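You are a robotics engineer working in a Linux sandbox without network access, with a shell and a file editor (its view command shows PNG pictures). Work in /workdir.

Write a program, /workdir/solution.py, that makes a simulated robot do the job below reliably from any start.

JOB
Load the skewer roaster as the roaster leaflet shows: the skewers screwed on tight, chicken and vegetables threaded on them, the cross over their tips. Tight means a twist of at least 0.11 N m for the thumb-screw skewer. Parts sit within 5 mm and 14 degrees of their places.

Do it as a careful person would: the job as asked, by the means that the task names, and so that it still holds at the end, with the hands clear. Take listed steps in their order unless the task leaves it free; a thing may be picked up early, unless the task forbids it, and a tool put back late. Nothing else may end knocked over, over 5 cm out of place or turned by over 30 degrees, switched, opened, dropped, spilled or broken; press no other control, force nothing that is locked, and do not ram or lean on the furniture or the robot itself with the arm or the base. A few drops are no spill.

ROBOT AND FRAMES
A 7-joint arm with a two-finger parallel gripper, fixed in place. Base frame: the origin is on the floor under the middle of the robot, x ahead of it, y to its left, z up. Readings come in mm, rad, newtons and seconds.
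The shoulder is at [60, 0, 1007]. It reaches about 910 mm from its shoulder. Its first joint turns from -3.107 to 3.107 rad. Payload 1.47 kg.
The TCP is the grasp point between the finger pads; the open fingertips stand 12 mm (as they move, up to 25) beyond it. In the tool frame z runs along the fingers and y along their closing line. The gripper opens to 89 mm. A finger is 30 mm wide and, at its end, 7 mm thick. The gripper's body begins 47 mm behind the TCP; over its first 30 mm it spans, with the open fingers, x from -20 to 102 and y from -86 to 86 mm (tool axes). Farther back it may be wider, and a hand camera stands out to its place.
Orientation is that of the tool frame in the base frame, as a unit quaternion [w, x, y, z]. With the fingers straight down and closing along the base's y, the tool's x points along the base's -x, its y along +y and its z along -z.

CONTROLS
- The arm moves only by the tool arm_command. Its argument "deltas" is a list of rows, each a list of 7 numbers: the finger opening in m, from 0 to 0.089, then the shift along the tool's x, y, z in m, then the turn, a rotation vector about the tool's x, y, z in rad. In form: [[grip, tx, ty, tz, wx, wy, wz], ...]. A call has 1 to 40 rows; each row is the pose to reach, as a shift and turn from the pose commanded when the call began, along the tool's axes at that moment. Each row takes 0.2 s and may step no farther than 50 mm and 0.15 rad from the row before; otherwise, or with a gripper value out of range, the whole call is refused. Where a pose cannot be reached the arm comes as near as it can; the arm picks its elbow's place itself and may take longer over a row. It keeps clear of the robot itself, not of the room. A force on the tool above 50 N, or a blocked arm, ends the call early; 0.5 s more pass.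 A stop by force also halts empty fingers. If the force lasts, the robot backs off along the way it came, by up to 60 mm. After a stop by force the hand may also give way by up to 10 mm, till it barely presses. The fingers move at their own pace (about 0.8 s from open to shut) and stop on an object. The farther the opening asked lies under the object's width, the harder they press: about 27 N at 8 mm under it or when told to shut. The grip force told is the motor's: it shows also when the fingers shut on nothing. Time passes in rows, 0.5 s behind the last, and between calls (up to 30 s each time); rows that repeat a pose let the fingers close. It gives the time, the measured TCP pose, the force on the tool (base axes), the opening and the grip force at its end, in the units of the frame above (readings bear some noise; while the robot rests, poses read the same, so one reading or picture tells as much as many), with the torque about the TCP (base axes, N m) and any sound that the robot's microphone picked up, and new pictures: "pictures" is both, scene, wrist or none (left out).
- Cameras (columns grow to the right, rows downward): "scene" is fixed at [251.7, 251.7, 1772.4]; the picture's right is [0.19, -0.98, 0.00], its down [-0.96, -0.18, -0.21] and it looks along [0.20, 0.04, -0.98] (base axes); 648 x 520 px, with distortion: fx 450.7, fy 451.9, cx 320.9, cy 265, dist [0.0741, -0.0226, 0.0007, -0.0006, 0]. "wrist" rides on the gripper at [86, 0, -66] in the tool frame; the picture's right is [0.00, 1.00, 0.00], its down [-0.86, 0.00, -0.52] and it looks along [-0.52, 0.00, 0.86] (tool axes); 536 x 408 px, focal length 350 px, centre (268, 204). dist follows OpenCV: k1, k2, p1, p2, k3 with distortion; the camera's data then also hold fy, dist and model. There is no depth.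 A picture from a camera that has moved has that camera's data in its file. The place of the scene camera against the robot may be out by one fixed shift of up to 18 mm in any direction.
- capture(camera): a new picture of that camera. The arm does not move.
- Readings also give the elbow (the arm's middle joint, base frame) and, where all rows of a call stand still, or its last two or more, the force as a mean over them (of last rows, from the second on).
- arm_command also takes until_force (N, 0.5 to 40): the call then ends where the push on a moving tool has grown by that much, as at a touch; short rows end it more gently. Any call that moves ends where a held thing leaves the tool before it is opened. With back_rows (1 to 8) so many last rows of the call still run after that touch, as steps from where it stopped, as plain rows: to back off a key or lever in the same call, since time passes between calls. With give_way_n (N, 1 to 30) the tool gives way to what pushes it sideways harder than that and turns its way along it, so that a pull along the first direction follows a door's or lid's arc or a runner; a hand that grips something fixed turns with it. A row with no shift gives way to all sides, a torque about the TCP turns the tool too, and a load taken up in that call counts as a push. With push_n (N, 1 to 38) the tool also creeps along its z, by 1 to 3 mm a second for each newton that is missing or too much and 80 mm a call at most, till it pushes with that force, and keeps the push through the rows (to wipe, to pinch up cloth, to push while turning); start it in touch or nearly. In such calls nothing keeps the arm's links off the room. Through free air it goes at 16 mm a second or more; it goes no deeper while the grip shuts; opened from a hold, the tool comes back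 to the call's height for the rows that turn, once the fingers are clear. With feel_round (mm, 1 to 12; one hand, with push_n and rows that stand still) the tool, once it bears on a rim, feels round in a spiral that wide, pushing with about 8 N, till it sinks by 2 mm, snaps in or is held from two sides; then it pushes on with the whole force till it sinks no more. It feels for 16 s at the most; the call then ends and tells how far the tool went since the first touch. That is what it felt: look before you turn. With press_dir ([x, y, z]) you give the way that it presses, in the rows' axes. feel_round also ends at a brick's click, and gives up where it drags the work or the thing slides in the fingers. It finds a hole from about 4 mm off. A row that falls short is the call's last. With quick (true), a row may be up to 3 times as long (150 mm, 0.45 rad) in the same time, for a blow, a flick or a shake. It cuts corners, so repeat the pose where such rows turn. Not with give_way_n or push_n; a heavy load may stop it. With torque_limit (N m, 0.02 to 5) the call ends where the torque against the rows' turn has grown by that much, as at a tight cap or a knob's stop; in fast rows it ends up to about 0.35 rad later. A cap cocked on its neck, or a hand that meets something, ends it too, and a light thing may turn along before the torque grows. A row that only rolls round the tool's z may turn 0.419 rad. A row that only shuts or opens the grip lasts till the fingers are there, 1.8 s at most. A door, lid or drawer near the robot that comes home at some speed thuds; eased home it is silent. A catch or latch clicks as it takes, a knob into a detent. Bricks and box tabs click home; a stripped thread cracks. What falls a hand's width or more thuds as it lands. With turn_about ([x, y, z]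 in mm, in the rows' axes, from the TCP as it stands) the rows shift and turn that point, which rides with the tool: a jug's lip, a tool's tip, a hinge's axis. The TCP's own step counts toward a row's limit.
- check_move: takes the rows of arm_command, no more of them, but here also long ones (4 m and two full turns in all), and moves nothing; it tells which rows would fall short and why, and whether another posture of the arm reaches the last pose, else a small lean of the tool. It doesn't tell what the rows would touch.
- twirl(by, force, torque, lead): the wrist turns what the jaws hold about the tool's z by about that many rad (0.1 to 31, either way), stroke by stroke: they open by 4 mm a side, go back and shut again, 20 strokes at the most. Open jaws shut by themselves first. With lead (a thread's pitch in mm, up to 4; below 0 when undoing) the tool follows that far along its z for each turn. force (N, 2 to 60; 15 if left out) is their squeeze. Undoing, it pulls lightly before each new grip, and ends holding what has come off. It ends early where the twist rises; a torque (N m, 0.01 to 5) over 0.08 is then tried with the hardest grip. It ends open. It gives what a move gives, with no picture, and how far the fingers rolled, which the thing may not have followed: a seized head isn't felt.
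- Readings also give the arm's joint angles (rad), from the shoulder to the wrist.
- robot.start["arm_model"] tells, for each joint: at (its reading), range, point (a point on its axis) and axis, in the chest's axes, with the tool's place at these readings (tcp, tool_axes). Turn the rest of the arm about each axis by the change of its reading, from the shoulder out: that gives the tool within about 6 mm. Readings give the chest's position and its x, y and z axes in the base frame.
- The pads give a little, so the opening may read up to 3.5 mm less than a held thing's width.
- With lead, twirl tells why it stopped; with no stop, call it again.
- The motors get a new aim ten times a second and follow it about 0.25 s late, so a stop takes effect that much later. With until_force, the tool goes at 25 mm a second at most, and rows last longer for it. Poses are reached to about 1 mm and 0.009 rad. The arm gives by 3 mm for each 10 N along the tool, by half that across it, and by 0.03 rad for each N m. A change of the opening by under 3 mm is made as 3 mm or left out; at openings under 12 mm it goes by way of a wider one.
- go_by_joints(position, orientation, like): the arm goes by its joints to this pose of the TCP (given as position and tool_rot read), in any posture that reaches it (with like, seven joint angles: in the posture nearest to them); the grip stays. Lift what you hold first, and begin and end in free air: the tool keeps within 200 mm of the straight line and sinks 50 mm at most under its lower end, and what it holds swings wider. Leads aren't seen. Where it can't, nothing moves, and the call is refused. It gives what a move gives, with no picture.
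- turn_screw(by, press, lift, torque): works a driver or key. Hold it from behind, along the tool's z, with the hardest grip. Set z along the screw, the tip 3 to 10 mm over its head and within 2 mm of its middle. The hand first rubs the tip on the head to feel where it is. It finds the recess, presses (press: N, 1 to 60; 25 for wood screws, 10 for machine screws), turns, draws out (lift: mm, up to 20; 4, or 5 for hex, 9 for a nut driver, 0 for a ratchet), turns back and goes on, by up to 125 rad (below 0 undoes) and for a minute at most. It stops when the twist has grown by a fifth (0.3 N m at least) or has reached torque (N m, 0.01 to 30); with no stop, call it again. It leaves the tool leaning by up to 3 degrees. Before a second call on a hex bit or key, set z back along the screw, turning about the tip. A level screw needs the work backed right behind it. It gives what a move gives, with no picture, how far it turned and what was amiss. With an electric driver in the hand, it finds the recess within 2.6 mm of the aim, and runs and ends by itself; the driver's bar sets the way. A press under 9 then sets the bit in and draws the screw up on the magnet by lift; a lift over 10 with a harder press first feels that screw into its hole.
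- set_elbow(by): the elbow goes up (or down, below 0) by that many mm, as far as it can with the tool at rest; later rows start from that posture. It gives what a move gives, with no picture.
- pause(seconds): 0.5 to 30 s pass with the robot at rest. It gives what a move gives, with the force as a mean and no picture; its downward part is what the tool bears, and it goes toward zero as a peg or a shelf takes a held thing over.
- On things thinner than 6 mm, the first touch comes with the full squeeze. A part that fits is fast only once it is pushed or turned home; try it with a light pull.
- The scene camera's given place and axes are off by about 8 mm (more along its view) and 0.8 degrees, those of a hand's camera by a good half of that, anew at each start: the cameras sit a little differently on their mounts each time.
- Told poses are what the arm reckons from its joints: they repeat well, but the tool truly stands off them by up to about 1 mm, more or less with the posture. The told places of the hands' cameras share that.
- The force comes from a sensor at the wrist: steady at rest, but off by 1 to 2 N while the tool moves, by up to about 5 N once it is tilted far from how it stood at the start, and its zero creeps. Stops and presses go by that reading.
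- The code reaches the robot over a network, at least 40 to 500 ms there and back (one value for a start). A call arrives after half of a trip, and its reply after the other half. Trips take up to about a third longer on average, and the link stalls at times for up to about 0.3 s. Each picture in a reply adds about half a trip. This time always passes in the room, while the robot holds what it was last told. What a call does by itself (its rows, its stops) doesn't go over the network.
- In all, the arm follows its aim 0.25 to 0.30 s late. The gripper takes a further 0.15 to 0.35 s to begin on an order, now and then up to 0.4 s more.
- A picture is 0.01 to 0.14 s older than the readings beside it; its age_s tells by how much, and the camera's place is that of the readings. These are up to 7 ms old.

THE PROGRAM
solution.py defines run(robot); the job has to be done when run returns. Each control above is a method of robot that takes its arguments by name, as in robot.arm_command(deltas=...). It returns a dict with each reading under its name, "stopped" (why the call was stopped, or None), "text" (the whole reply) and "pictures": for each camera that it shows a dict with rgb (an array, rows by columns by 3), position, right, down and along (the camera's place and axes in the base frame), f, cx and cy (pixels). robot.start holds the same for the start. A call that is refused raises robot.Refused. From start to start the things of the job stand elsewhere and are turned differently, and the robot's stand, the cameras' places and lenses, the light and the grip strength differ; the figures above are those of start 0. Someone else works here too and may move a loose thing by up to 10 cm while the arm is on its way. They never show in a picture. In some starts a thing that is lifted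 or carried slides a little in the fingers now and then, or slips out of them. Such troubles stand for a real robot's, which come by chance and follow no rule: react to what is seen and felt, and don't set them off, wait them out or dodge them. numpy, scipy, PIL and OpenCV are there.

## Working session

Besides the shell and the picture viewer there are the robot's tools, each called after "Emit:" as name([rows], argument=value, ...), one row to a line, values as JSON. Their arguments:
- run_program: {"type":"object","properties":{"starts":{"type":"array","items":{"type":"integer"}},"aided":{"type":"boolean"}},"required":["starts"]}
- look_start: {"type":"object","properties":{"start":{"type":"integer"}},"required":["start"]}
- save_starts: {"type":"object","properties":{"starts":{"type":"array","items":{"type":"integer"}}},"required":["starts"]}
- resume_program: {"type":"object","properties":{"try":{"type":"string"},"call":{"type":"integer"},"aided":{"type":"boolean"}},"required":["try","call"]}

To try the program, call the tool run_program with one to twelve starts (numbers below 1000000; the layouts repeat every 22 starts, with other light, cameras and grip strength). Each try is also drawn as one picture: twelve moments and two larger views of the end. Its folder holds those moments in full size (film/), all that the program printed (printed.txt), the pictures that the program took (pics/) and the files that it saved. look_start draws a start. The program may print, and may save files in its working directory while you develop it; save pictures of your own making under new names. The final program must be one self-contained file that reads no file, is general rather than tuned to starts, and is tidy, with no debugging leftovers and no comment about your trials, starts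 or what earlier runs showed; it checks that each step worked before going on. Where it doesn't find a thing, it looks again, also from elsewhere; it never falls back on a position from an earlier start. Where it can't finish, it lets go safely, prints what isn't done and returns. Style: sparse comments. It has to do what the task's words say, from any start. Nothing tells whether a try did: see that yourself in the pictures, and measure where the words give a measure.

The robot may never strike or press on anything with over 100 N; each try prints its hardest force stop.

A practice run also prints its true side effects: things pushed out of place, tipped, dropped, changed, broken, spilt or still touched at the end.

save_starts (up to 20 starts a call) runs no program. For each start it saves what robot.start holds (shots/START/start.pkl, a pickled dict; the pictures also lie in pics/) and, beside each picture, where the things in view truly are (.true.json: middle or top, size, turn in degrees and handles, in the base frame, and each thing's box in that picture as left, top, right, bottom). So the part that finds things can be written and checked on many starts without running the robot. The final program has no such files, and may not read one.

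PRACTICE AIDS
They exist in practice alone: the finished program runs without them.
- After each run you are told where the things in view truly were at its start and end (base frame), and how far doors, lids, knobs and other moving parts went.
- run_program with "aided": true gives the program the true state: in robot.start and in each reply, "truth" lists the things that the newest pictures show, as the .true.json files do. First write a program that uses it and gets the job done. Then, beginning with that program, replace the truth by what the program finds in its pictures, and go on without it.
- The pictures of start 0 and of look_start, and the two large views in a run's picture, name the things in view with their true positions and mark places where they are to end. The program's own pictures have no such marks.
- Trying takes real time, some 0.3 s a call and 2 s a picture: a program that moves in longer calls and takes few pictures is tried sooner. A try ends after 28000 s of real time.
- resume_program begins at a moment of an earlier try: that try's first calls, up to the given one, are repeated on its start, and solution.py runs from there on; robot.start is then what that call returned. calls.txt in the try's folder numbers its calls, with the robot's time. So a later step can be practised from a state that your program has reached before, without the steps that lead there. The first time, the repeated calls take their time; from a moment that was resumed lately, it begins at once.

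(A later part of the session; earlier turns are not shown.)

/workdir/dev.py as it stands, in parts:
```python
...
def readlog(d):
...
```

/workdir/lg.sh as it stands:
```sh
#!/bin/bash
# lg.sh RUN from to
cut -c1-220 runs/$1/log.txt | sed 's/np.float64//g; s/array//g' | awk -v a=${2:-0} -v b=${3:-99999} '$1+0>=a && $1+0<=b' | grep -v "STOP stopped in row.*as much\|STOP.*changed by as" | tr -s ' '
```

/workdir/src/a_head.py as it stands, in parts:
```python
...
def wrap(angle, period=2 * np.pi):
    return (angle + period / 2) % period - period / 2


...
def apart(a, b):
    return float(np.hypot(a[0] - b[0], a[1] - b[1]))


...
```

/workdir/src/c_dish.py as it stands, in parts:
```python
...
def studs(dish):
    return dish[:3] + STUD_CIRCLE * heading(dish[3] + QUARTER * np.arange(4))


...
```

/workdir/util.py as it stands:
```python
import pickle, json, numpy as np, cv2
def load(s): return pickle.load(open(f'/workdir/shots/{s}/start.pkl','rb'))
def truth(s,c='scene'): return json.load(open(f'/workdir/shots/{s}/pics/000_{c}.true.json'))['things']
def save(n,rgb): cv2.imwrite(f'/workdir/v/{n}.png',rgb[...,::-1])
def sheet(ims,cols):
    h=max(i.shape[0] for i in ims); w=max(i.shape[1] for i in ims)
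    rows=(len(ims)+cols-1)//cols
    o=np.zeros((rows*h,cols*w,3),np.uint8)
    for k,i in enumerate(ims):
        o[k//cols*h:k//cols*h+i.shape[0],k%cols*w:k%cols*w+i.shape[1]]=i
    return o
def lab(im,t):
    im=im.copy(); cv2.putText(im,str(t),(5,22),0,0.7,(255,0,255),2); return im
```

Emit:
run_program(starts=[2,42,45,49,50,51,53,54,55,56,58,59], aided=true)

```text
start 2: the program ran to its end; ended at 1226 s after 450 calls; force stops 0; side effects: none; picture: runs/019_start2/film.png
truly, at the start (base frame, mm): spiced chicken chunk middle [472.0, 513.0, 758.0], turned 26.0 degrees; spiced chicken chunk middle [570.0, 598.0, 754.0], turned 91.0 degrees; red pepper chunk middle [557.0, 437.0, 752.0], turned -45.0 degrees; spiced chicken chunk middle [341.0, 447.0, 758.0], turned -165.0 degrees; spiced chicken chunk middle [455.0, 441.0, 758.0], turned 20.0 degrees; courgette round middle [458.0, 338.0, 752.0], turned -25.0 degrees; spiced chicken chunk middle [320.0, 525.0, 754.0], turned -159.0 degrees; spiced chicken chunk middle [405.0, 391.0, 758.0], turned 45.0 degrees; courgette round middle [409.0, 288.0, 752.0], turned -5.0 degrees; spiced chicken chunk middle [303.0, 395.0, 758.0], turned 30.0 degrees; spiced chicken chunk middle [356.0, 342.0, 758.0], turned 70.0 degrees; red pepper chunk middle [508.0, 387.0, 752.0], turned 15.0 degrees; top cross middle [832.0, 104.0, 761.0], turned -47.0 degrees; thumb-screw skewer middle [672.0, 22.0, 800.0], turned -47.0 degrees; thumb-screw skewer middle [740.0, -51.0, 800.0], turned -47.0 degrees; thumb-screw skewer middle [721.0, 68.0, 800.0], turned -47.0 degrees
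truly, at the end (base frame, mm): spiced chicken chunk middle [670.0, 232.0, 783.0], turned 46.0 degrees; spiced chicken chunk middle [671.0, 232.0, 827.0], turned 44.0 degrees; red pepper chunk middle [614.0, 176.0, 805.0], turned 45.0 degrees; spiced chicken chunk middle [557.0, 232.0, 827.0], turned -136.0 degrees; spiced chicken chunk middle [558.0, 232.0, 783.0], turned 53.0 degrees; courgette round middle [558.0, 232.0, 805.0], turned -65.0 degrees; spiced chicken chunk middle [615.0, 176.0, 827.0], turned -134.0 degrees; spiced chicken chunk middle [614.0, 288.0, 783.0], turned 57.0 degrees; courgette round middle [671.0, 233.0, 805.0], turned -19.0 degrees; spiced chicken chunk middle [614.0, 288.0, 827.0], turned 71.0 degrees; spiced chicken chunk middle [614.0, 176.0, 783.0], turned 48.0 degrees; red pepper chunk middle [614.0, 288.0, 805.0], turned 50.0 degrees; top cross middle [615.0, 231.0, 858.0], turned -46.0 degrees; thumb-screw skewer middle [614.0, 289.0, 807.0], turned 130.0 degrees; thumb-screw skewer middle [670.0, 232.0, 807.0], turned 121.0 degrees; thumb-screw skewer middle [557.0, 232.0, 807.0], turned 116.0 degrees
The roaster is loaded.

start 42: the program ran to its end; ended at 1413 s after 480 calls; force stops 0; side effects: none; picture: runs/019_start42/film.png
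truly, at the start (base frame, mm): spiced chicken chunk middle [219.0, 594.0, 758.0], turned 178.0 degrees; spiced chicken chunk middle [292.0, 561.0, 758.0], turned -5.0 degrees; red pepper chunk middle [345.0, 508.0, 752.0], turned -45.0 degrees; spiced chicken chunk middle [299.0, 645.0, 754.0], turned -143.0 degrees; spiced chicken chunk middle [268.0, 491.0, 758.0], turned -118.0 degrees; courgette round middle [246.0, 409.0, 752.0], turned -25.0 degrees; spiced chicken chunk middle [82.0, 455.0, 758.0], turned -148.0 degrees; spiced chicken chunk middle [193.0, 462.0, 758.0], turned 45.0 degrees; courgette round middle [210.0, 351.0, 752.0], turned 55.0 degrees; spiced chicken chunk middle [111.0, 599.0, 754.0], turned 107.0 degrees; spiced chicken chunk middle [144.0, 412.0, 758.0], turned 70.0 degrees; red pepper chunk middle [322.0, 447.0, 752.0], turned 119.0 degrees; top cross middle [615.0, 157.0, 761.0], turned -42.0 degrees; thumb-screw skewer middle [463.0, 61.0, 800.0], turned -42.0 degrees; thumb-screw skewer middle [537.0, -6.0, 800.0], turned -42.0 degrees; thumb-screw skewer middle [508.0, 112.0, 800.0], turned -42.0 degrees
truly, at the end (base frame, mm): spiced chicken chunk middle [401.0, 360.0, 827.0], turned 135.0 degrees; spiced chicken chunk middle [456.0, 302.0, 783.0], turned -48.0 degrees; red pepper chunk middle [400.0, 246.0, 805.0], turned -133.0 degrees; spiced chicken chunk middle [401.0, 246.0, 827.0], turned -135.0 degrees; spiced chicken chunk middle [400.0, 358.0, 783.0], turned -136.0 degrees; courgette round middle [343.0, 303.0, 805.0], turned -7.0 degrees; spiced chicken chunk middle [343.0, 303.0, 827.0], turned 137.0 degrees; spiced chicken chunk middle [343.0, 302.0, 783.0], turned 55.0 degrees; courgette round middle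 [457.0, 303.0, 805.0], turned 67.0 degrees; spiced chicken chunk middle [173.0, 551.0, 762.0], turned -91.0 degrees; spiced chicken chunk middle [400.0, 246.0, 783.0], turned 44.0 degrees; red pepper chunk middle [401.0, 359.0, 805.0], turned 134.0 degrees; top cross middle [615.0, 157.0, 761.0], turned -42.0 degrees; thumb-screw skewer middle [400.0, 359.0, 807.0], turned 143.0 degrees; thumb-screw skewer middle [457.0, 302.0, 807.0], turned 137.0 degrees; thumb-screw skewer middle [344.0, 302.0, 807.0], turned 145.0 degrees
Stopped, since no chicken was found within reach. Not done: the second chicken, the cross.

start 45: the program ran to its end; ended at 1352 s after 443 calls; force stops 0; side effects: none; picture: runs/019_start45/film.png
truly, at the start (base frame, mm): spiced chicken chunk middle [553.0, 165.0, 758.0], turned -90.0 degrees; spiced chicken chunk middle [553.0, 90.0, 758.0], turned -50.0 degrees; red pepper chunk middle [717.0, 200.0, 748.0], turned -103.0 degrees; spiced chicken chunk middle [620.0, 106.0, 754.0], turned 162.0 degrees; spiced chicken chunk middle [483.0, 90.0, 758.0], turned -25.0 degrees; courgette round middle [411.0, 35.0, 752.0], turned 7.0 degrees; spiced chicken chunk middle [405.0, 245.0, 754.0], turned -81.0 degrees; spiced chicken chunk middle [413.0, 90.0, 758.0], turned 0.0 degrees; courgette round middle [323.0, 17.0, 752.0], turned 66.0 degrees; spiced chicken chunk middle [343.0, 192.0, 758.0], turned -115.0 degrees; spiced chicken chunk middle [343.0, 90.0, 758.0], turned 25.0 degrees; red pepper chunk middle [483.0, 0.0, 752.0], turned -79.0 degrees; top cross middle [506.0, -425.0, 761.0], turned -94.0 degrees; thumb-screw skewer middle [337.0, -362.0, 800.0], turned -94.0 degrees; thumb-screw skewer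 middle [330.0, -462.0, 800.0], turned -94.0 degrees; thumb-screw skewer middle [405.0, -367.0, 800.0], turned -94.0 degrees
truly, at the end (base frame, mm): spiced chicken chunk middle [407.0, -129.0, 827.0], turned -91.0 degrees; spiced chicken chunk middle [406.0, -209.0, 783.0], turned -88.0 degrees; red pepper chunk middle [408.0, -209.0, 805.0], turned -83.0 degrees; spiced chicken chunk middle [488.0, -129.0, 827.0], turned 180.0 degrees; spiced chicken chunk middle [487.0, -128.0, 783.0], turned 3.0 degrees; courgette round middle [408.0, -129.0, 805.0], turned -13.0 degrees; spiced chicken chunk middle [487.0, -208.0, 827.0], turned -87.0 degrees; spiced chicken chunk middle [487.0, -210.0, 783.0], turned -88.0 degrees; courgette round middle [488.0, -209.0, 805.0], turned 38.0 degrees; spiced chicken chunk middle [407.0, -209.0, 827.0], turned -178.0 degrees; spiced chicken chunk middle [407.0, -129.0, 783.0], turned -2.0 degrees; red pepper chunk middle [488.0, -129.0, 805.0], turned -95.0 degrees; top cross middle [448.0, -169.0, 858.0], turned -90.0 degrees; thumb-screw skewer middle [407.0, -129.0, 807.0], turned 79.0 degrees; thumb-screw skewer middle [407.0, -209.0, 807.0], turned 74.0 degrees; thumb-screw skewer middle [487.0, -129.0, 807.0], turned 79.0 degrees
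The roaster is loaded.

start 49: the program ran to its end; ended at 1221 s after 460 calls; force stops 0; side effects: none; picture: runs/019_start49/film.png
truly, at the start (base frame, mm): spiced chicken chunk middle [123.0, 621.0, 754.0], turned 171.0 degrees; spiced chicken chunk middle [287.0, 546.0, 758.0], turned -6.0 degrees; red pepper chunk middle [339.0, 492.0, 752.0], turned -46.0 degrees; spiced chicken chunk middle [184.0, 676.0, 754.0], turned -47.0 degrees; spiced chicken chunk middle [237.0, 497.0, 758.0], turned 19.0 degrees; courgette round middle [238.0, 394.0, 752.0], turned -26.0 degrees; spiced chicken chunk middle [10.0, 505.0, 754.0], turned -170.0 degrees; spiced chicken chunk middle [186.0, 448.0, 758.0], turned 44.0 degrees; courgette round middle [182.0, 325.0, 752.0], turned 6.0 degrees; spiced chicken chunk middle [66.0, 552.0, 754.0], turned -144.0 degrees; spiced chicken chunk middle [136.0, 400.0, 758.0], turned 69.0 degrees; red pepper chunk middle [308.0, 445.0, 752.0], turned -152.0 degrees; top cross middle [582.0, 192.0, 761.0], turned 131.0 degrees; thumb-screw skewer middle [462.0, 65.0, 800.0], turned -40.0 degrees; thumb-screw skewer middle [539.0, 1.0, 800.0], turned -40.0 degrees; thumb-screw skewer middle [506.0, 117.0, 800.0], turned -40.0 degrees
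truly, at the end (base frame, mm): spiced chicken chunk middle [458.0, 302.0, 827.0], turned 135.0 degrees; spiced chicken chunk middle [401.0, 359.0, 783.0], turned -46.0 degrees; red pepper chunk middle [400.0, 246.0, 805.0], turned -41.0 degrees; spiced chicken chunk middle [401.0, 246.0, 827.0], turned -45.0 degrees; spiced chicken chunk middle [457.0, 301.0, 783.0], turned -41.0 degrees; courgette round middle [458.0, 302.0, 805.0], turned -38.0 degrees; spiced chicken chunk middle [345.0, 303.0, 827.0], turned 139.0 degrees; spiced chicken chunk middle [344.0, 303.0, 783.0], turned 50.0 degrees; courgette round middle [344.0, 303.0, 805.0], turned -4.0 degrees; spiced chicken chunk middle [401.0, 359.0, 827.0], turned 130.0 degrees; spiced chicken chunk middle [401.0, 245.0, 783.0], turned 56.0 degrees; red pepper chunk middle [401.0, 359.0, 805.0], turned -135.0 degrees; top cross middle [401.0, 303.0, 858.0], turned 135.0 degrees; thumb-screw skewer middle [401.0, 359.0, 807.0], turned 141.0 degrees; thumb-screw skewer middle [457.0, 302.0, 807.0], turned 135.0 degrees; thumb-screw skewer middle [344.0, 302.0, 807.0], turned 138.0 degrees
The roaster is loaded.

start 50: the program ran to its end; ended at 1090 s after 378 calls; force stops 0; side effects: none; picture: runs/019_start50/film.png
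truly, at the start (base frame, mm): spiced chicken chunk middle [416.0, 508.0, 758.0], turned -45.0 degrees; spiced chicken chunk middle [479.0, 462.0, 758.0], turned 49.0 degrees; red pepper chunk middle [522.0, 402.0, 752.0], turned -45.0 degrees; spiced chicken chunk middle [368.0, 472.0, 758.0], turned 78.0 degrees; spiced chicken chunk middle [419.0, 405.0, 758.0], turned 20.0 degrees; courgette round middle [423.0, 303.0, 752.0], turned -25.0 degrees; spiced chicken chunk middle [199.0, 402.0, 754.0], turned -175.0 degrees; spiced chicken chunk middle [370.0, 356.0, 758.0], turned 45.0 degrees; courgette round middle [373.0, 253.0, 752.0], turned -5.0 degrees; spiced chicken chunk middle [308.0, 409.0, 758.0], turned -161.0 degrees; spiced chicken chunk middle [341.0, 305.0, 758.0], turned 42.0 degrees; red pepper chunk middle [472.0, 352.0, 752.0], turned 15.0 degrees; top cross middle [797.0, 58.0, 761.0], turned 104.0 degrees; thumb-screw skewer middle [629.0, -26.0, 800.0], turned -42.0 degrees; thumb-screw skewer middle [704.0, -93.0, 800.0], turned -42.0 degrees; thumb-screw skewer middle [675.0, 25.0, 800.0], turned -42.0 degrees
truly, at the end (base frame, mm): spiced chicken chunk middle [416.0, 508.0, 758.0], turned -45.0 degrees; spiced chicken chunk middle [479.0, 462.0, 758.0], turned 49.0 degrees; red pepper chunk middle [522.0, 402.0, 752.0], turned -45.0 degrees; spiced chicken chunk middle [368.0, 472.0, 758.0], turned 78.0 degrees; spiced chicken chunk middle [419.0, 405.0, 758.0], turned 20.0 degrees; courgette round middle [423.0, 303.0, 752.0], turned -25.0 degrees; spiced chicken chunk middle [576.0, 140.0, 783.0], turned 137.0 degrees; spiced chicken chunk middle [575.0, 254.0, 783.0], turned 58.0 degrees; courgette round middle [632.0,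 197.0, 805.0], turned -40.0 degrees; spiced chicken chunk middle [519.0, 197.0, 783.0], turned -136.0 degrees; spiced chicken chunk middle [632.0, 196.0, 783.0], turned 47.0 degrees; red pepper chunk middle [472.0, 352.0, 752.0], turned 15.0 degrees; top cross middle [797.0, 58.0, 761.0], turned 104.0 degrees; thumb-screw skewer middle [519.0, 196.0, 807.0], turned 126.0 degrees; thumb-screw skewer middle [576.0, 140.0, 807.0], turned 115.0 degrees; thumb-screw skewer middle [575.0, 253.0, 807.0], turned 120.0 degrees
Stopped, since no pepper was found within reach. Not done: the vegetables, the second chicken, the cross.

start 51: the program ran to its end; ended at 1289 s after 483 calls; force stops 0; side effects: none; picture: runs/019_start51/film.png
truly, at the start (base frame, mm): spiced chicken chunk middle [345.0, 578.0, 758.0], turned -45.0 degrees; spiced chicken chunk middle [443.0, 645.0, 754.0], turned -111.0 degrees; red pepper chunk middle [397.0, 526.0, 752.0], turned -135.0 degrees; spiced chicken chunk middle [218.0, 471.0, 758.0], turned -154.0 degrees; spiced chicken chunk middle [349.0, 476.0, 758.0], turned 20.0 degrees; courgette round middle [346.0, 395.0, 752.0], turned 140.0 degrees; spiced chicken chunk middle [229.0, 583.0, 754.0], turned 146.0 degrees; spiced chicken chunk middle [299.0, 426.0, 758.0], turned 45.0 degrees; courgette round middle [303.0, 324.0, 752.0], turned -5.0 degrees; spiced chicken chunk middle [280.0, 635.0, 754.0], turned -147.0 degrees; spiced chicken chunk middle [250.0, 377.0, 758.0], turned 70.0 degrees; red pepper chunk middle [402.0, 423.0, 752.0], turned 15.0 degrees; top cross middle [726.0, 122.0, 761.0], turned -46.0 degrees; thumb-screw skewer middle [566.0, 39.0, 800.0], turned -46.0 degrees; thumb-screw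 skewer middle [635.0, -34.0, 800.0], turned -46.0 degrees; thumb-screw skewer middle [615.0, 86.0, 800.0], turned -46.0 degrees
truly, at the end (base frame, mm): spiced chicken chunk middle [507.0, 210.0, 783.0], turned -46.0 degrees; spiced chicken chunk middle [507.0, 211.0, 827.0], turned -136.0 degrees; red pepper chunk middle [507.0, 211.0, 805.0], turned -130.0 degrees; spiced chicken chunk middle [564.0, 268.0, 827.0], turned 135.0 degrees; spiced chicken chunk middle [564.0, 267.0, 783.0], turned 51.0 degrees; courgette round middle [564.0, 268.0, 805.0], turned 115.0 degrees; spiced chicken chunk middle [507.0, 324.0, 827.0], turned 141.0 degrees; spiced chicken chunk middle [450.0, 268.0, 783.0], turned -41.0 degrees; courgette round middle [451.0, 268.0, 805.0], turned 13.0 degrees; spiced chicken chunk middle [451.0, 268.0, 827.0], turned -136.0 degrees; spiced chicken chunk middle [506.0, 324.0, 783.0], turned 45.0 degrees; red pepper chunk middle [508.0, 324.0, 805.0], turned 45.0 degrees; top cross middle [508.0, 268.0, 858.0], turned -45.0 degrees; thumb-screw skewer middle [450.0, 267.0, 807.0], turned 130.0 degrees; thumb-screw skewer middle [506.0, 210.0, 807.0], turned 124.0 degrees; thumb-screw skewer middle [507.0, 324.0, 807.0], turned 130.0 degrees
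The roaster is loaded.

start 53: the program ran to its end; ended at 1168 s after 421 calls; force stops 0; side effects: none; picture: runs/019_start53/film.png
truly, at the start (base frame, mm): spiced chicken chunk middle [201.0, 699.0, 754.0], turned -147.0 degrees; spiced chicken chunk middle [455.0, 714.0, 754.0], turned 97.0 degrees; red pepper chunk middle [417.0, 573.0, 752.0], turned -45.0 degrees; spiced chicken chunk middle [137.0, 613.0, 754.0], turned 136.0 degrees; spiced chicken chunk middle [313.0, 594.0, 758.0], turned 127.0 degrees; courgette round middle [319.0, 473.0, 752.0], turned -25.0 degrees; spiced chicken chunk middle [212.0, 578.0, 758.0], turned 5.0 degrees; spiced chicken chunk middle [265.0, 526.0, 758.0], turned 45.0 degrees; courgette round middle [270.0, 423.0, 752.0], turned -5.0 degrees; spiced chicken chunk middle [163.0, 528.0, 758.0], turned 30.0 degrees; spiced chicken chunk middle [216.0, 476.0, 758.0], turned 70.0 degrees; red pepper chunk middle [368.0, 523.0, 752.0], turned 15.0 degrees; top cross middle [693.0, 237.0, 761.0], turned -51.0 degrees; thumb-screw skewer middle [528.0, 166.0, 800.0], turned -51.0 degrees; thumb-screw skewer middle [591.0, 89.0, 800.0], turned -51.0 degrees; thumb-screw skewer middle [580.0, 209.0, 800.0], turned -51.0 degrees
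truly, at the end (base frame, mm): spiced chicken chunk middle [415.0, 375.0, 827.0], turned 135.0 degrees; spiced chicken chunk middle [455.0, 714.0, 754.0], turned 97.0 degrees; red pepper chunk middle [472.0, 318.0, 805.0], turned -136.0 degrees; spiced chicken chunk middle [472.0, 431.0, 827.0], turned 134.0 degrees; spiced chicken chunk middle [415.0, 374.0, 783.0], turned 138.0 degrees; courgette round middle [529.0, 374.0, 805.0], turned -11.0 degrees; spiced chicken chunk middle [472.0, 316.0, 783.0], turned -44.0 degrees; spiced chicken chunk middle [529.0, 373.0, 783.0], turned 51.0 degrees; courgette round middle [416.0, 374.0, 805.0], turned -14.0 degrees; spiced chicken chunk middle [528.0, 373.0, 827.0], turned -45.0 degrees; spiced chicken chunk middle [472.0, 430.0, 783.0], turned 43.0 degrees; red pepper chunk middle [472.0, 430.0, 805.0], turned -46.0 degrees; top cross middle [693.0, 237.0, 761.0], turned -51.0 degrees; thumb-screw skewer middle [472.0, 430.0, 807.0], turned 119.0 degrees; thumb-screw skewer middle [528.0, 373.0, 807.0], turned 118.0 degrees; thumb-screw skewer middle [415.0, 374.0, 807.0], turned 100.0 degrees
Stopped, since no chicken was found within reach. Not done: the second chicken, the cross.

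start 54: the program ran to its end; ended at 1154 s after 429 calls; force stops 0; side effects: none; picture: runs/019_start54/film.png
truly, at the start (base frame, mm): spiced chicken chunk middle [290.0, 503.0, 754.0], turned 49.0 degrees; spiced chicken chunk middle [589.0, 558.0, 754.0], turned 28.0 degrees; red pepper chunk middle [495.0, 420.0, 752.0], turned 127.0 degrees; spiced chicken chunk middle [235.0, 360.0, 758.0], turned 30.0 degrees; spiced chicken chunk middle [419.0, 405.0, 758.0], turned 20.0 degrees; courgette round middle [423.0, 303.0, 752.0], turned -25.0 degrees; spiced chicken chunk middle [484.0, 531.0, 754.0], turned 142.0 degrees; spiced chicken chunk middle [370.0, 356.0, 758.0], turned 45.0 degrees; courgette round middle [373.0, 253.0, 752.0], turned -5.0 degrees; spiced chicken chunk middle [363.0, 565.0, 754.0], turned -105.0 degrees; spiced chicken chunk middle [329.0, 313.0, 758.0], turned 137.0 degrees; red pepper chunk middle [472.0, 352.0, 752.0], turned 15.0 degrees; top cross middle [793.0, 49.0, 761.0], turned -41.0 degrees; thumb-screw skewer middle [641.0, -48.0, 800.0], turned -41.0 degrees; thumb-screw skewer middle [716.0, -114.0, 800.0], turned -41.0 degrees; thumb-screw skewer middle [686.0, 3.0, 800.0], turned -41.0 degrees
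truly, at the end (base frame, mm): spiced chicken chunk middle [577.0, 254.0, 827.0], turned 44.0 degrees; spiced chicken chunk middle [577.0, 140.0, 827.0], turned 46.0 degrees; red pepper chunk middle [578.0, 140.0, 805.0], turned 134.0 degrees; spiced chicken chunk middle [634.0, 197.0, 827.0], turned 44.0 degrees; spiced chicken chunk middle [577.0, 253.0, 783.0], turned 47.0 degrees; courgette round middle [634.0, 197.0, 805.0], turned -10.0 degrees; spiced chicken chunk middle [577.0, 140.0, 783.0], turned 133.0 degrees; spiced chicken chunk middle [633.0, 196.0, 783.0], turned 49.0 degrees; courgette round middle [521.0, 197.0, 805.0], turned -28.0 degrees; spiced chicken chunk middle [521.0, 197.0, 827.0], turned -136.0 degrees; spiced chicken chunk middle [521.0, 196.0, 783.0], turned 118.0 degrees; red pepper chunk middle [577.0, 253.0, 805.0], turned 44.0 degrees; top cross middle [576.0, 197.0, 858.0], turned -45.0 degrees; thumb-screw skewer middle [521.0, 196.0, 807.0], turned 129.0 degrees; thumb-screw skewer middle [634.0, 196.0, 807.0], turned 130.0 degrees; thumb-screw skewer middle [577.0, 253.0, 807.0], turned 129.0 degrees
The roaster is loaded.

start 55: the program ran to its end; ended at 1222 s after 455 calls; force stops 0; side effects: none; picture: runs/019_start55/film.png
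truly, at the start (base frame, mm): spiced chicken chunk middle [270.0, 700.0, 754.0], turned 1.0 degrees; spiced chicken chunk middle [369.0, 683.0, 754.0], turned 91.0 degrees; red pepper chunk middle [409.0, 496.0, 752.0], turned -44.0 degrees; spiced chicken chunk middle [283.0, 609.0, 758.0], turned -46.0 degrees; spiced chicken chunk middle [306.0, 497.0, 758.0], turned 21.0 degrees; courgette round middle [312.0, 394.0, 752.0], turned -24.0 degrees; spiced chicken chunk middle [158.0, 448.0, 758.0], turned -133.0 degrees; spiced chicken chunk middle [258.0, 446.0, 758.0], turned 46.0 degrees; courgette round middle [264.0, 344.0, 752.0], turned -4.0 degrees; spiced chicken chunk middle [93.0, 521.0, 754.0], turned 118.0 degrees; spiced chicken chunk middle [210.0, 396.0, 758.0], turned 71.0 degrees; red pepper chunk middle [361.0, 445.0, 752.0], turned 16.0 degrees; top cross middle [706.0, 151.0, 761.0], turned -41.0 degrees; thumb-screw skewer middle [554.0, 53.0, 800.0], turned -41.0 degrees; thumb-screw skewer middle [630.0, -13.0, 800.0], turned -41.0 degrees; thumb-screw skewer middle [599.0, 104.0, 800.0], turned -41.0 degrees
truly, at the end (base frame, mm): spiced chicken chunk middle [415.0, 302.0, 827.0], turned -45.0 degrees; spiced chicken chunk middle [471.0, 245.0, 827.0], turned 45.0 degrees; red pepper chunk middle [471.0, 245.0, 805.0], turned -136.0 degrees; spiced chicken chunk middle [528.0, 300.0, 827.0], turned -44.0 degrees; spiced chicken chunk middle [472.0, 357.0, 783.0], turned 48.0 degrees; courgette round middle [528.0, 300.0, 805.0], turned -12.0 degrees; spiced chicken chunk middle [471.0, 245.0, 783.0], turned -135.0 degrees; spiced chicken chunk middle [528.0, 301.0, 783.0], turned 49.0 degrees; courgette round middle [415.0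, 302.0, 805.0], turned -18.0 degrees; spiced chicken chunk middle [473.0, 358.0, 827.0], turned 45.0 degrees; spiced chicken chunk middle [415.0, 303.0, 783.0], turned 49.0 degrees; red pepper chunk middle [472.0, 358.0, 805.0], turned 42.0 degrees; top cross middle [471.0, 302.0, 858.0], turned -45.0 degrees; thumb-screw skewer middle [415.0, 302.0, 807.0], turned 136.0 degrees; thumb-screw skewer middle [528.0, 301.0, 807.0], turned 136.0 degrees; thumb-screw skewer middle [472.0, 358.0, 807.0], turned 141.0 degrees
The roaster is loaded.

start 56: the program ran to its end; ended at 1208 s after 473 calls; force stops 0; side effects: none; picture: runs/019_start56/film.png
truly, at the start (base frame, mm): spiced chicken chunk middle [197.0, 404.0, 758.0], turned -77.0 degrees; spiced chicken chunk middle [509.0, 651.0, 754.0], turned -136.0 degrees; red pepper chunk middle [430.0, 668.0, 748.0], turned 78.0 degrees; spiced chicken chunk middle [263.0, 621.0, 754.0], turned -27.0 degrees; spiced chicken chunk middle [350.0, 455.0, 758.0], turned 19.0 degrees; courgette round middle [351.0, 352.0, 752.0], turned -26.0 degrees; spiced chicken chunk middle [207.0, 566.0, 754.0], turned 154.0 degrees; spiced chicken chunk middle [299.0, 406.0, 758.0], turned 44.0 degrees; courgette round middle [301.0, 303.0, 752.0], turned -6.0 degrees; spiced chicken chunk middle [128.0, 467.0, 754.0], turned -147.0 degrees; spiced chicken chunk middle [249.0, 358.0, 758.0], turned 69.0 degrees; red pepper chunk middle [402.0, 400.0, 752.0], turned 14.0 degrees; top cross middle [717.0, 143.0, 761.0], turned -39.0 degrees; thumb-screw skewer middle [569.0, 40.0, 800.0], turned -39.0 degrees; thumb-screw skewer middle [646.0, -23.0, 800.0], turned -39.0 degrees; thumb-screw skewer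 middle [612.0, 93.0, 800.0], turned -39.0 degrees
truly, at the end (base frame, mm): spiced chicken chunk middle [563.0, 267.0, 783.0], turned -141.0 degrees; spiced chicken chunk middle [563.0, 266.0, 827.0], turned -137.0 degrees; red pepper chunk middle [507.0, 210.0, 805.0], turned 40.0 degrees; spiced chicken chunk middle [449.0, 267.0, 827.0], turned -45.0 degrees; spiced chicken chunk middle [450.0, 267.0, 783.0], turned 47.0 degrees; courgette round middle [450.0, 267.0, 805.0], turned -38.0 degrees; spiced chicken chunk middle [506.0, 324.0, 827.0], turned 134.0 degrees; spiced chicken chunk middle [505.0, 323.0, 783.0], turned 47.0 degrees; courgette round middle [563.0, 267.0, 805.0], turned -29.0 degrees; spiced chicken chunk middle [507.0, 210.0, 827.0], turned 134.0 degrees; spiced chicken chunk middle [506.0, 210.0, 783.0], turned 44.0 degrees; red pepper chunk middle [506.0, 324.0, 805.0], turned 45.0 degrees; top cross middle [507.0, 267.0, 858.0], turned -45.0 degrees; thumb-screw skewer middle [450.0, 266.0, 807.0], turned 134.0 degrees; thumb-screw skewer middle [506.0, 210.0, 807.0], turned 126.0 degrees; thumb-screw skewer middle [506.0, 323.0, 807.0], turned 130.0 degrees
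The roaster is loaded.

start 58: the program ran to its end; ended at 1189 s after 436 calls; force stops 0; side effects: none; picture: runs/019_start58/film.png
truly, at the start (base frame, mm): spiced chicken chunk middle [553.0, 165.0, 758.0], turned -90.0 degrees; spiced chicken chunk middle [702.0, 100.0, 754.0], turned 65.0 degrees; red pepper chunk middle [553.0, 15.0, 752.0], turned -90.0 degrees; spiced chicken chunk middle [493.0, 252.0, 754.0], turned 84.0 degrees; spiced chicken chunk middle [515.0, 81.0, 758.0], turned -102.0 degrees; courgette round middle [413.0, 15.0, 752.0], turned -70.0 degrees; spiced chicken chunk middle [420.0, 247.0, 754.0], turned -175.0 degrees; spiced chicken chunk middle [413.0, 90.0, 758.0], turned 0.0 degrees; courgette round middle [343.0, 15.0, 752.0], turned -50.0 degrees; spiced chicken chunk middle [442.0, 151.0, 758.0], turned 25.0 degrees; spiced chicken chunk middle [325.0, 89.0, 758.0], turned -82.0 degrees; red pepper chunk middle [483.0, 15.0, 752.0], turned -30.0 degrees; top cross middle [498.0, -419.0, 761.0], turned -94.0 degrees; thumb-screw skewer middle [329.0, -356.0, 800.0], turned -94.0 degrees; thumb-screw skewer middle [322.0, -456.0, 800.0], turned -94.0 degrees; thumb-screw skewer middle [397.0, -361.0, 800.0], turned -94.0 degrees
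truly, at the end (base frame, mm): spiced chicken chunk middle [485.0, -130.0, 827.0], turned -88.0 degrees; spiced chicken chunk middle [486.0, -209.0, 827.0], turned -86.0 degrees; red pepper chunk middle [407.0, -211.0, 805.0], turned -91.0 degrees; spiced chicken chunk middle [407.0, -211.0, 827.0], turned 89.0 degrees; spiced chicken chunk middle [485.0, -130.0, 783.0], turned -89.0 degrees; courgette round middle [405.0, -131.0, 805.0], turned -71.0 degrees; spiced chicken chunk middle [406.0, -130.0, 827.0], turned 165.0 degrees; spiced chicken chunk middle [407.0, -210.0, 783.0], turned -86.0 degrees; courgette round middle [486.0, -209.0, 805.0], turned -50.0 degrees; spiced chicken chunk middle [486.0, -210.0, 783.0], turned -8.0 degrees; spiced chicken chunk middle [406.0, -131.0, 783.0], turned -93.0 degrees; red pepper chunk middle [486.0, -130.0, 805.0], turned 1.0 degrees; top cross middle [445.0, -169.0, 858.0], turned -89.0 degrees; thumb-screw skewer middle [405.0, -131.0, 807.0], turned 76.0 degrees; thumb-screw skewer middle [406.0, -211.0, 807.0], turned 78.0 degrees; thumb-screw skewer middle [485.0, -130.0, 807.0], turned 80.0 degrees
The roaster is loaded.

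start 59: the program ran to its end; ended at 1238 s after 436 calls; force stops 0; side effects: none; picture: runs/019_start59/film.png
truly, at the start (base frame, mm): spiced chicken chunk middle [553.0, 115.0, 758.0], turned -90.0 degrees; spiced chicken chunk middle [662.0, 69.0, 754.0], turned -143.0 degrees; red pepper chunk middle [553.0, -35.0, 752.0], turned -90.0 degrees; spiced chicken chunk middle [483.0, 115.0, 758.0], turned -65.0 degrees; spiced chicken chunk middle [483.0, 40.0, 758.0], turned -25.0 degrees; courgette round middle [415.0, -24.0, 752.0], turned 86.0 degrees; spiced chicken chunk middle [412.0, 203.0, 754.0], turned 52.0 degrees; spiced chicken chunk middle [413.0, 40.0, 758.0], turned 0.0 degrees; courgette round middle [343.0, -35.0, 752.0], turned -50.0 degrees; spiced chicken chunk middle [424.0, 128.0, 758.0], turned -8.0 degrees; spiced chicken chunk middle [341.0, 51.0, 758.0], turned -69.0 degrees; red pepper chunk middle [496.0, -57.0, 752.0], turned 166.0 degrees; top cross middle [497.0, -486.0, 761.0], turned -95.0 degrees; thumb-screw skewer middle [330.0, -420.0, 800.0], turned -95.0 degrees; thumb-screw skewer middle [320.0, -520.0, 800.0], turned -95.0 degrees; thumb-screw skewer middle [397.0, -426.0, 800.0], turned -95.0 degrees
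truly, at the end (base frame, mm): spiced chicken chunk middle [488.0, -181.0, 827.0], turned -91.0 degrees; spiced chicken chunk middle [409.0, -260.0, 827.0], turned 180.0 degrees; red pepper chunk middle [409.0, -260.0, 805.0], turned -94.0 degrees; spiced chicken chunk middle [488.0, -260.0, 783.0], turned -90.0 degrees; spiced chicken chunk middle [408.0, -179.0, 783.0], turned 5.0 degrees; courgette round middle [408.0, -180.0, 805.0], turned 48.0 degrees; spiced chicken chunk middle [488.0, -261.0, 827.0], turned 1.0 degrees; spiced chicken chunk middle [489.0, -179.0, 783.0], turned 3.0 degrees; courgette round middle [489.0, -260.0, 805.0], turned -38.0 degrees; spiced chicken chunk middle [409.0, -180.0, 827.0], turned 2.0 degrees; spiced chicken chunk middle [409.0, -259.0, 783.0], turned -95.0 degrees; red pepper chunk middle [489.0, -180.0, 805.0], turned 179.0 degrees; top cross middle [448.0, -220.0, 858.0], turned -90.0 degrees; thumb-screw skewer middle [408.0, -180.0, 807.0], turned 77.0 degrees; thumb-screw skewer middle [408.0, -260.0, 807.0], turned 83.0 degrees; thumb-screw skewer middle [488.0, -180.0, 807.0], turned 76.0 degrees
The roaster is loaded.
```

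```bash
cd /workdir; for s in 2 42 45 49 50 51 53 54 55 56 58 59; do echo "# $s"; grep -h "TROUBLE\|DROPPED\|SOUND\|blocked\|left the" runs/019_start$s/log.txt | cut -c1-330 | head -8; done; f(){ echo "#### $1"; ./lg.sh 019_start$1 $2 $3 | grep -v "redo\|dish Fit" | cut -c1-170; }; f 50 5 22;  f 50 325 380
```

```text
# 2
# 42
444 STOP stopped in row 8: the held thing left the tool; the commanded pose is 
444 TROUBLE the arm was stopped: stopped in row 8: the held thing left the tool; the commanded pose is now the measured one
450 DROPPED Thing(kind='chicken', foot=array([227.6 , 550.4 , 739.22]), yaw=0.0) [{'name': 'spiced chicken chunk', 'centre': [173.0, 551.0, 762.0], 'size': [38.0, 38.0, 28.0], 'yaw': -91.0, 'tilt': 90, 'foot_top_z': [739.0, 786.0]}]
478 TROUBLE no chicken was found within reach
# 45
# 49
# 50
376 TROUBLE no pepper was found within reach
# 51
434 STOP stopped in row 5: the held thing left the tool; the commanded pose is 
434 TROUBLE the arm was stopped: stopped in row 5: the held thing left the tool; the commanded pose is now the measured one
440 DROPPED Thing(kind='chicken', foot=array([329.  , 582.6 , 739.54]), yaw=0.0) []
# 53
419 TROUBLE no chicken was found within reach
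# 54
# 55
303 TROUBLE the chicken is not in the fingers
309 DROPPED Thing(kind='chicken', foot=array([158.  , 447.7 , 739.71]), yaw=0.0) []
# 56
# 58
# 59
401 TROUBLE the chicken has moved
#### 50
7 == take_stock
11 survey [475.45 467.94 739.41] ['co', 'ch', 'co', 'ch', 'ch', 'ch', 'ch', 'ch', 'pe', 'ch', 'ch', 'pe']
17 survey [681.33 -74.29 739.41] ['sk', 'sk', 'sk', 'sk', 'cr']
17 leaflet [350.53 505.84 739.41] 0.729 0.42
17 == screw_on 1
21 refine [-0.01 -0.05 -0.11] 0.924 0.932 74
21 take [675.01 25.04 743.17] twist 0.0 lean 0.0 room 30.67 ERR [ 0.01 0.04 -0.83] 42
#### 50
325 == thread 0 courgette
331 refine [-0.02 -0.04 0.16] 0.95 1.0 20
331 take [373.3 253.58 743.72] twist 0.0 lean 0.0 room 29.918 ERR [ 0.3 0.58 -0.28] -5
333 grip 36.3 12.3 [0. 0.02 0.26]
334 in hand 0 [-0.03 -0.11 -0.11] [] 0.95 grip 36.3 11.5 TRUE [ 0.23 0.45 -0.43] tilt 0
336 track [ 0.29 0.24 0.02 -0. ] 0.944 162
336 in hand 1 [ 0. 0. -0.03] [] 0.85 grip 36.3 11.5 TRUE [ 0.1 -0.15 -0.18] tilt 0
340 down [0.3 0.44 0.65] lowest -4.0 twist -0.254
343 == thread 1 pepper
346 survey [382.31 412.94 739.41] ['ch', 'ch', 'ch', 'ch', 'co', 'pe', 'pe']
349 survey [768.83 -19.49 739.41] ['cr']
353 survey [515.55 571.95 739.41] ['ch', 'ch', 'ch', 'pe', 'pe', 'ch']
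357 survey [941.74 95.14 739.41] ['cr']
364 survey [220.68 473.41 739.41] ['ch', 'ch', 'ch']
370 survey [ 810.85 -186.87 739.41] ['cr']
376 survey [530.83 156.74 739.41] ['co', 'pe', 'pe']
376 TROUBLE no pepper was found within reach
378 END calls 378 sim 1090.0 cpu 61.655
```

```bash
cd /workdir && cat > t13.py <<'E'
from dev import *
import re,sys
for d in sorted(glob.glob('runs/%s_start*'%sys.argv[1])):
    d=d[5:]; L=readlog(d); txt=open(f'runs/{d}/log.txt').read()
    dish=np.array(re.findall(r'-?\d+\.\d*',[t for t in txt.split('\n') if ' dish Fit' in t][-1])[:4],float); dy=np.degrees(dish[3])+45
    o=[]
    for b in txt.split('== ')[1:]:
        if not b.startswith('thread') or ' down ' not in b: continue
        s,kind=int(b.split()[1]),b.split()[2]
        if kind=='courgette': continue
        err=re.search(r'ERR \[.*?\] (\S+)',b)[1]; n=int(re.search(r'(\d+) down',b)[1]); p=studs(dish)[s]
        def yaw(ls,z=None):
            for l in ls:
                if 'wrist' in l['pictures']:
                    T=[k for k in l.get('truth') or [] if kind in k['name'] and apart(k['centre'],p)<6 and (z is None or abs(k['centre'][2]-z)<3)]
                    if T: k=max(T,key=lambda k:k['centre'][2]); return wrap(k['yaw']-dy,90),k['centre'][2]
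            return np.nan,0
        a,_=yaw(L[n:n-8:-1]); b_,z=yaw(L[n+1:n+8]); c,_=yaw(L[::-1],z)
        if max(abs(a),abs(b_),abs(c))>=8: o.append('%s%d@%d err%s hover%.0f after%.0f end%.0f'%(kind[:2],z,n,err,a,b_,c))
    print(d[4:],'; '.join(o))
E
python t13.py 019; python t13.py 017
```

```text
start2 ch783@270 err-6 hover6 after8 end12; ch783@285 err-6 hover7 after8 end8; ch827@386 err-4 hover4 after4 end26
start42 ch783@301 err-9 hover9 after10 end10
start45 
start49 ch783@318 err-3 hover8 after11 end11
start50 ch783@292 err-11 hover11 after13 end13
start51 
start53 ch783@248 err-8 hover8 after6 end6
start54 ch783@277 err1 hover-1 after-17 end-17
start55 
start56 
start58 ch783@296 err3 hover-2 after-9 end-8; ch827@385 err-2 hover4 after4 end-15
start59 
start2 
start41 
start42 
start43 
start45 
start47 
start48 
start49 
start50 
start51 
start53 
start54 
```

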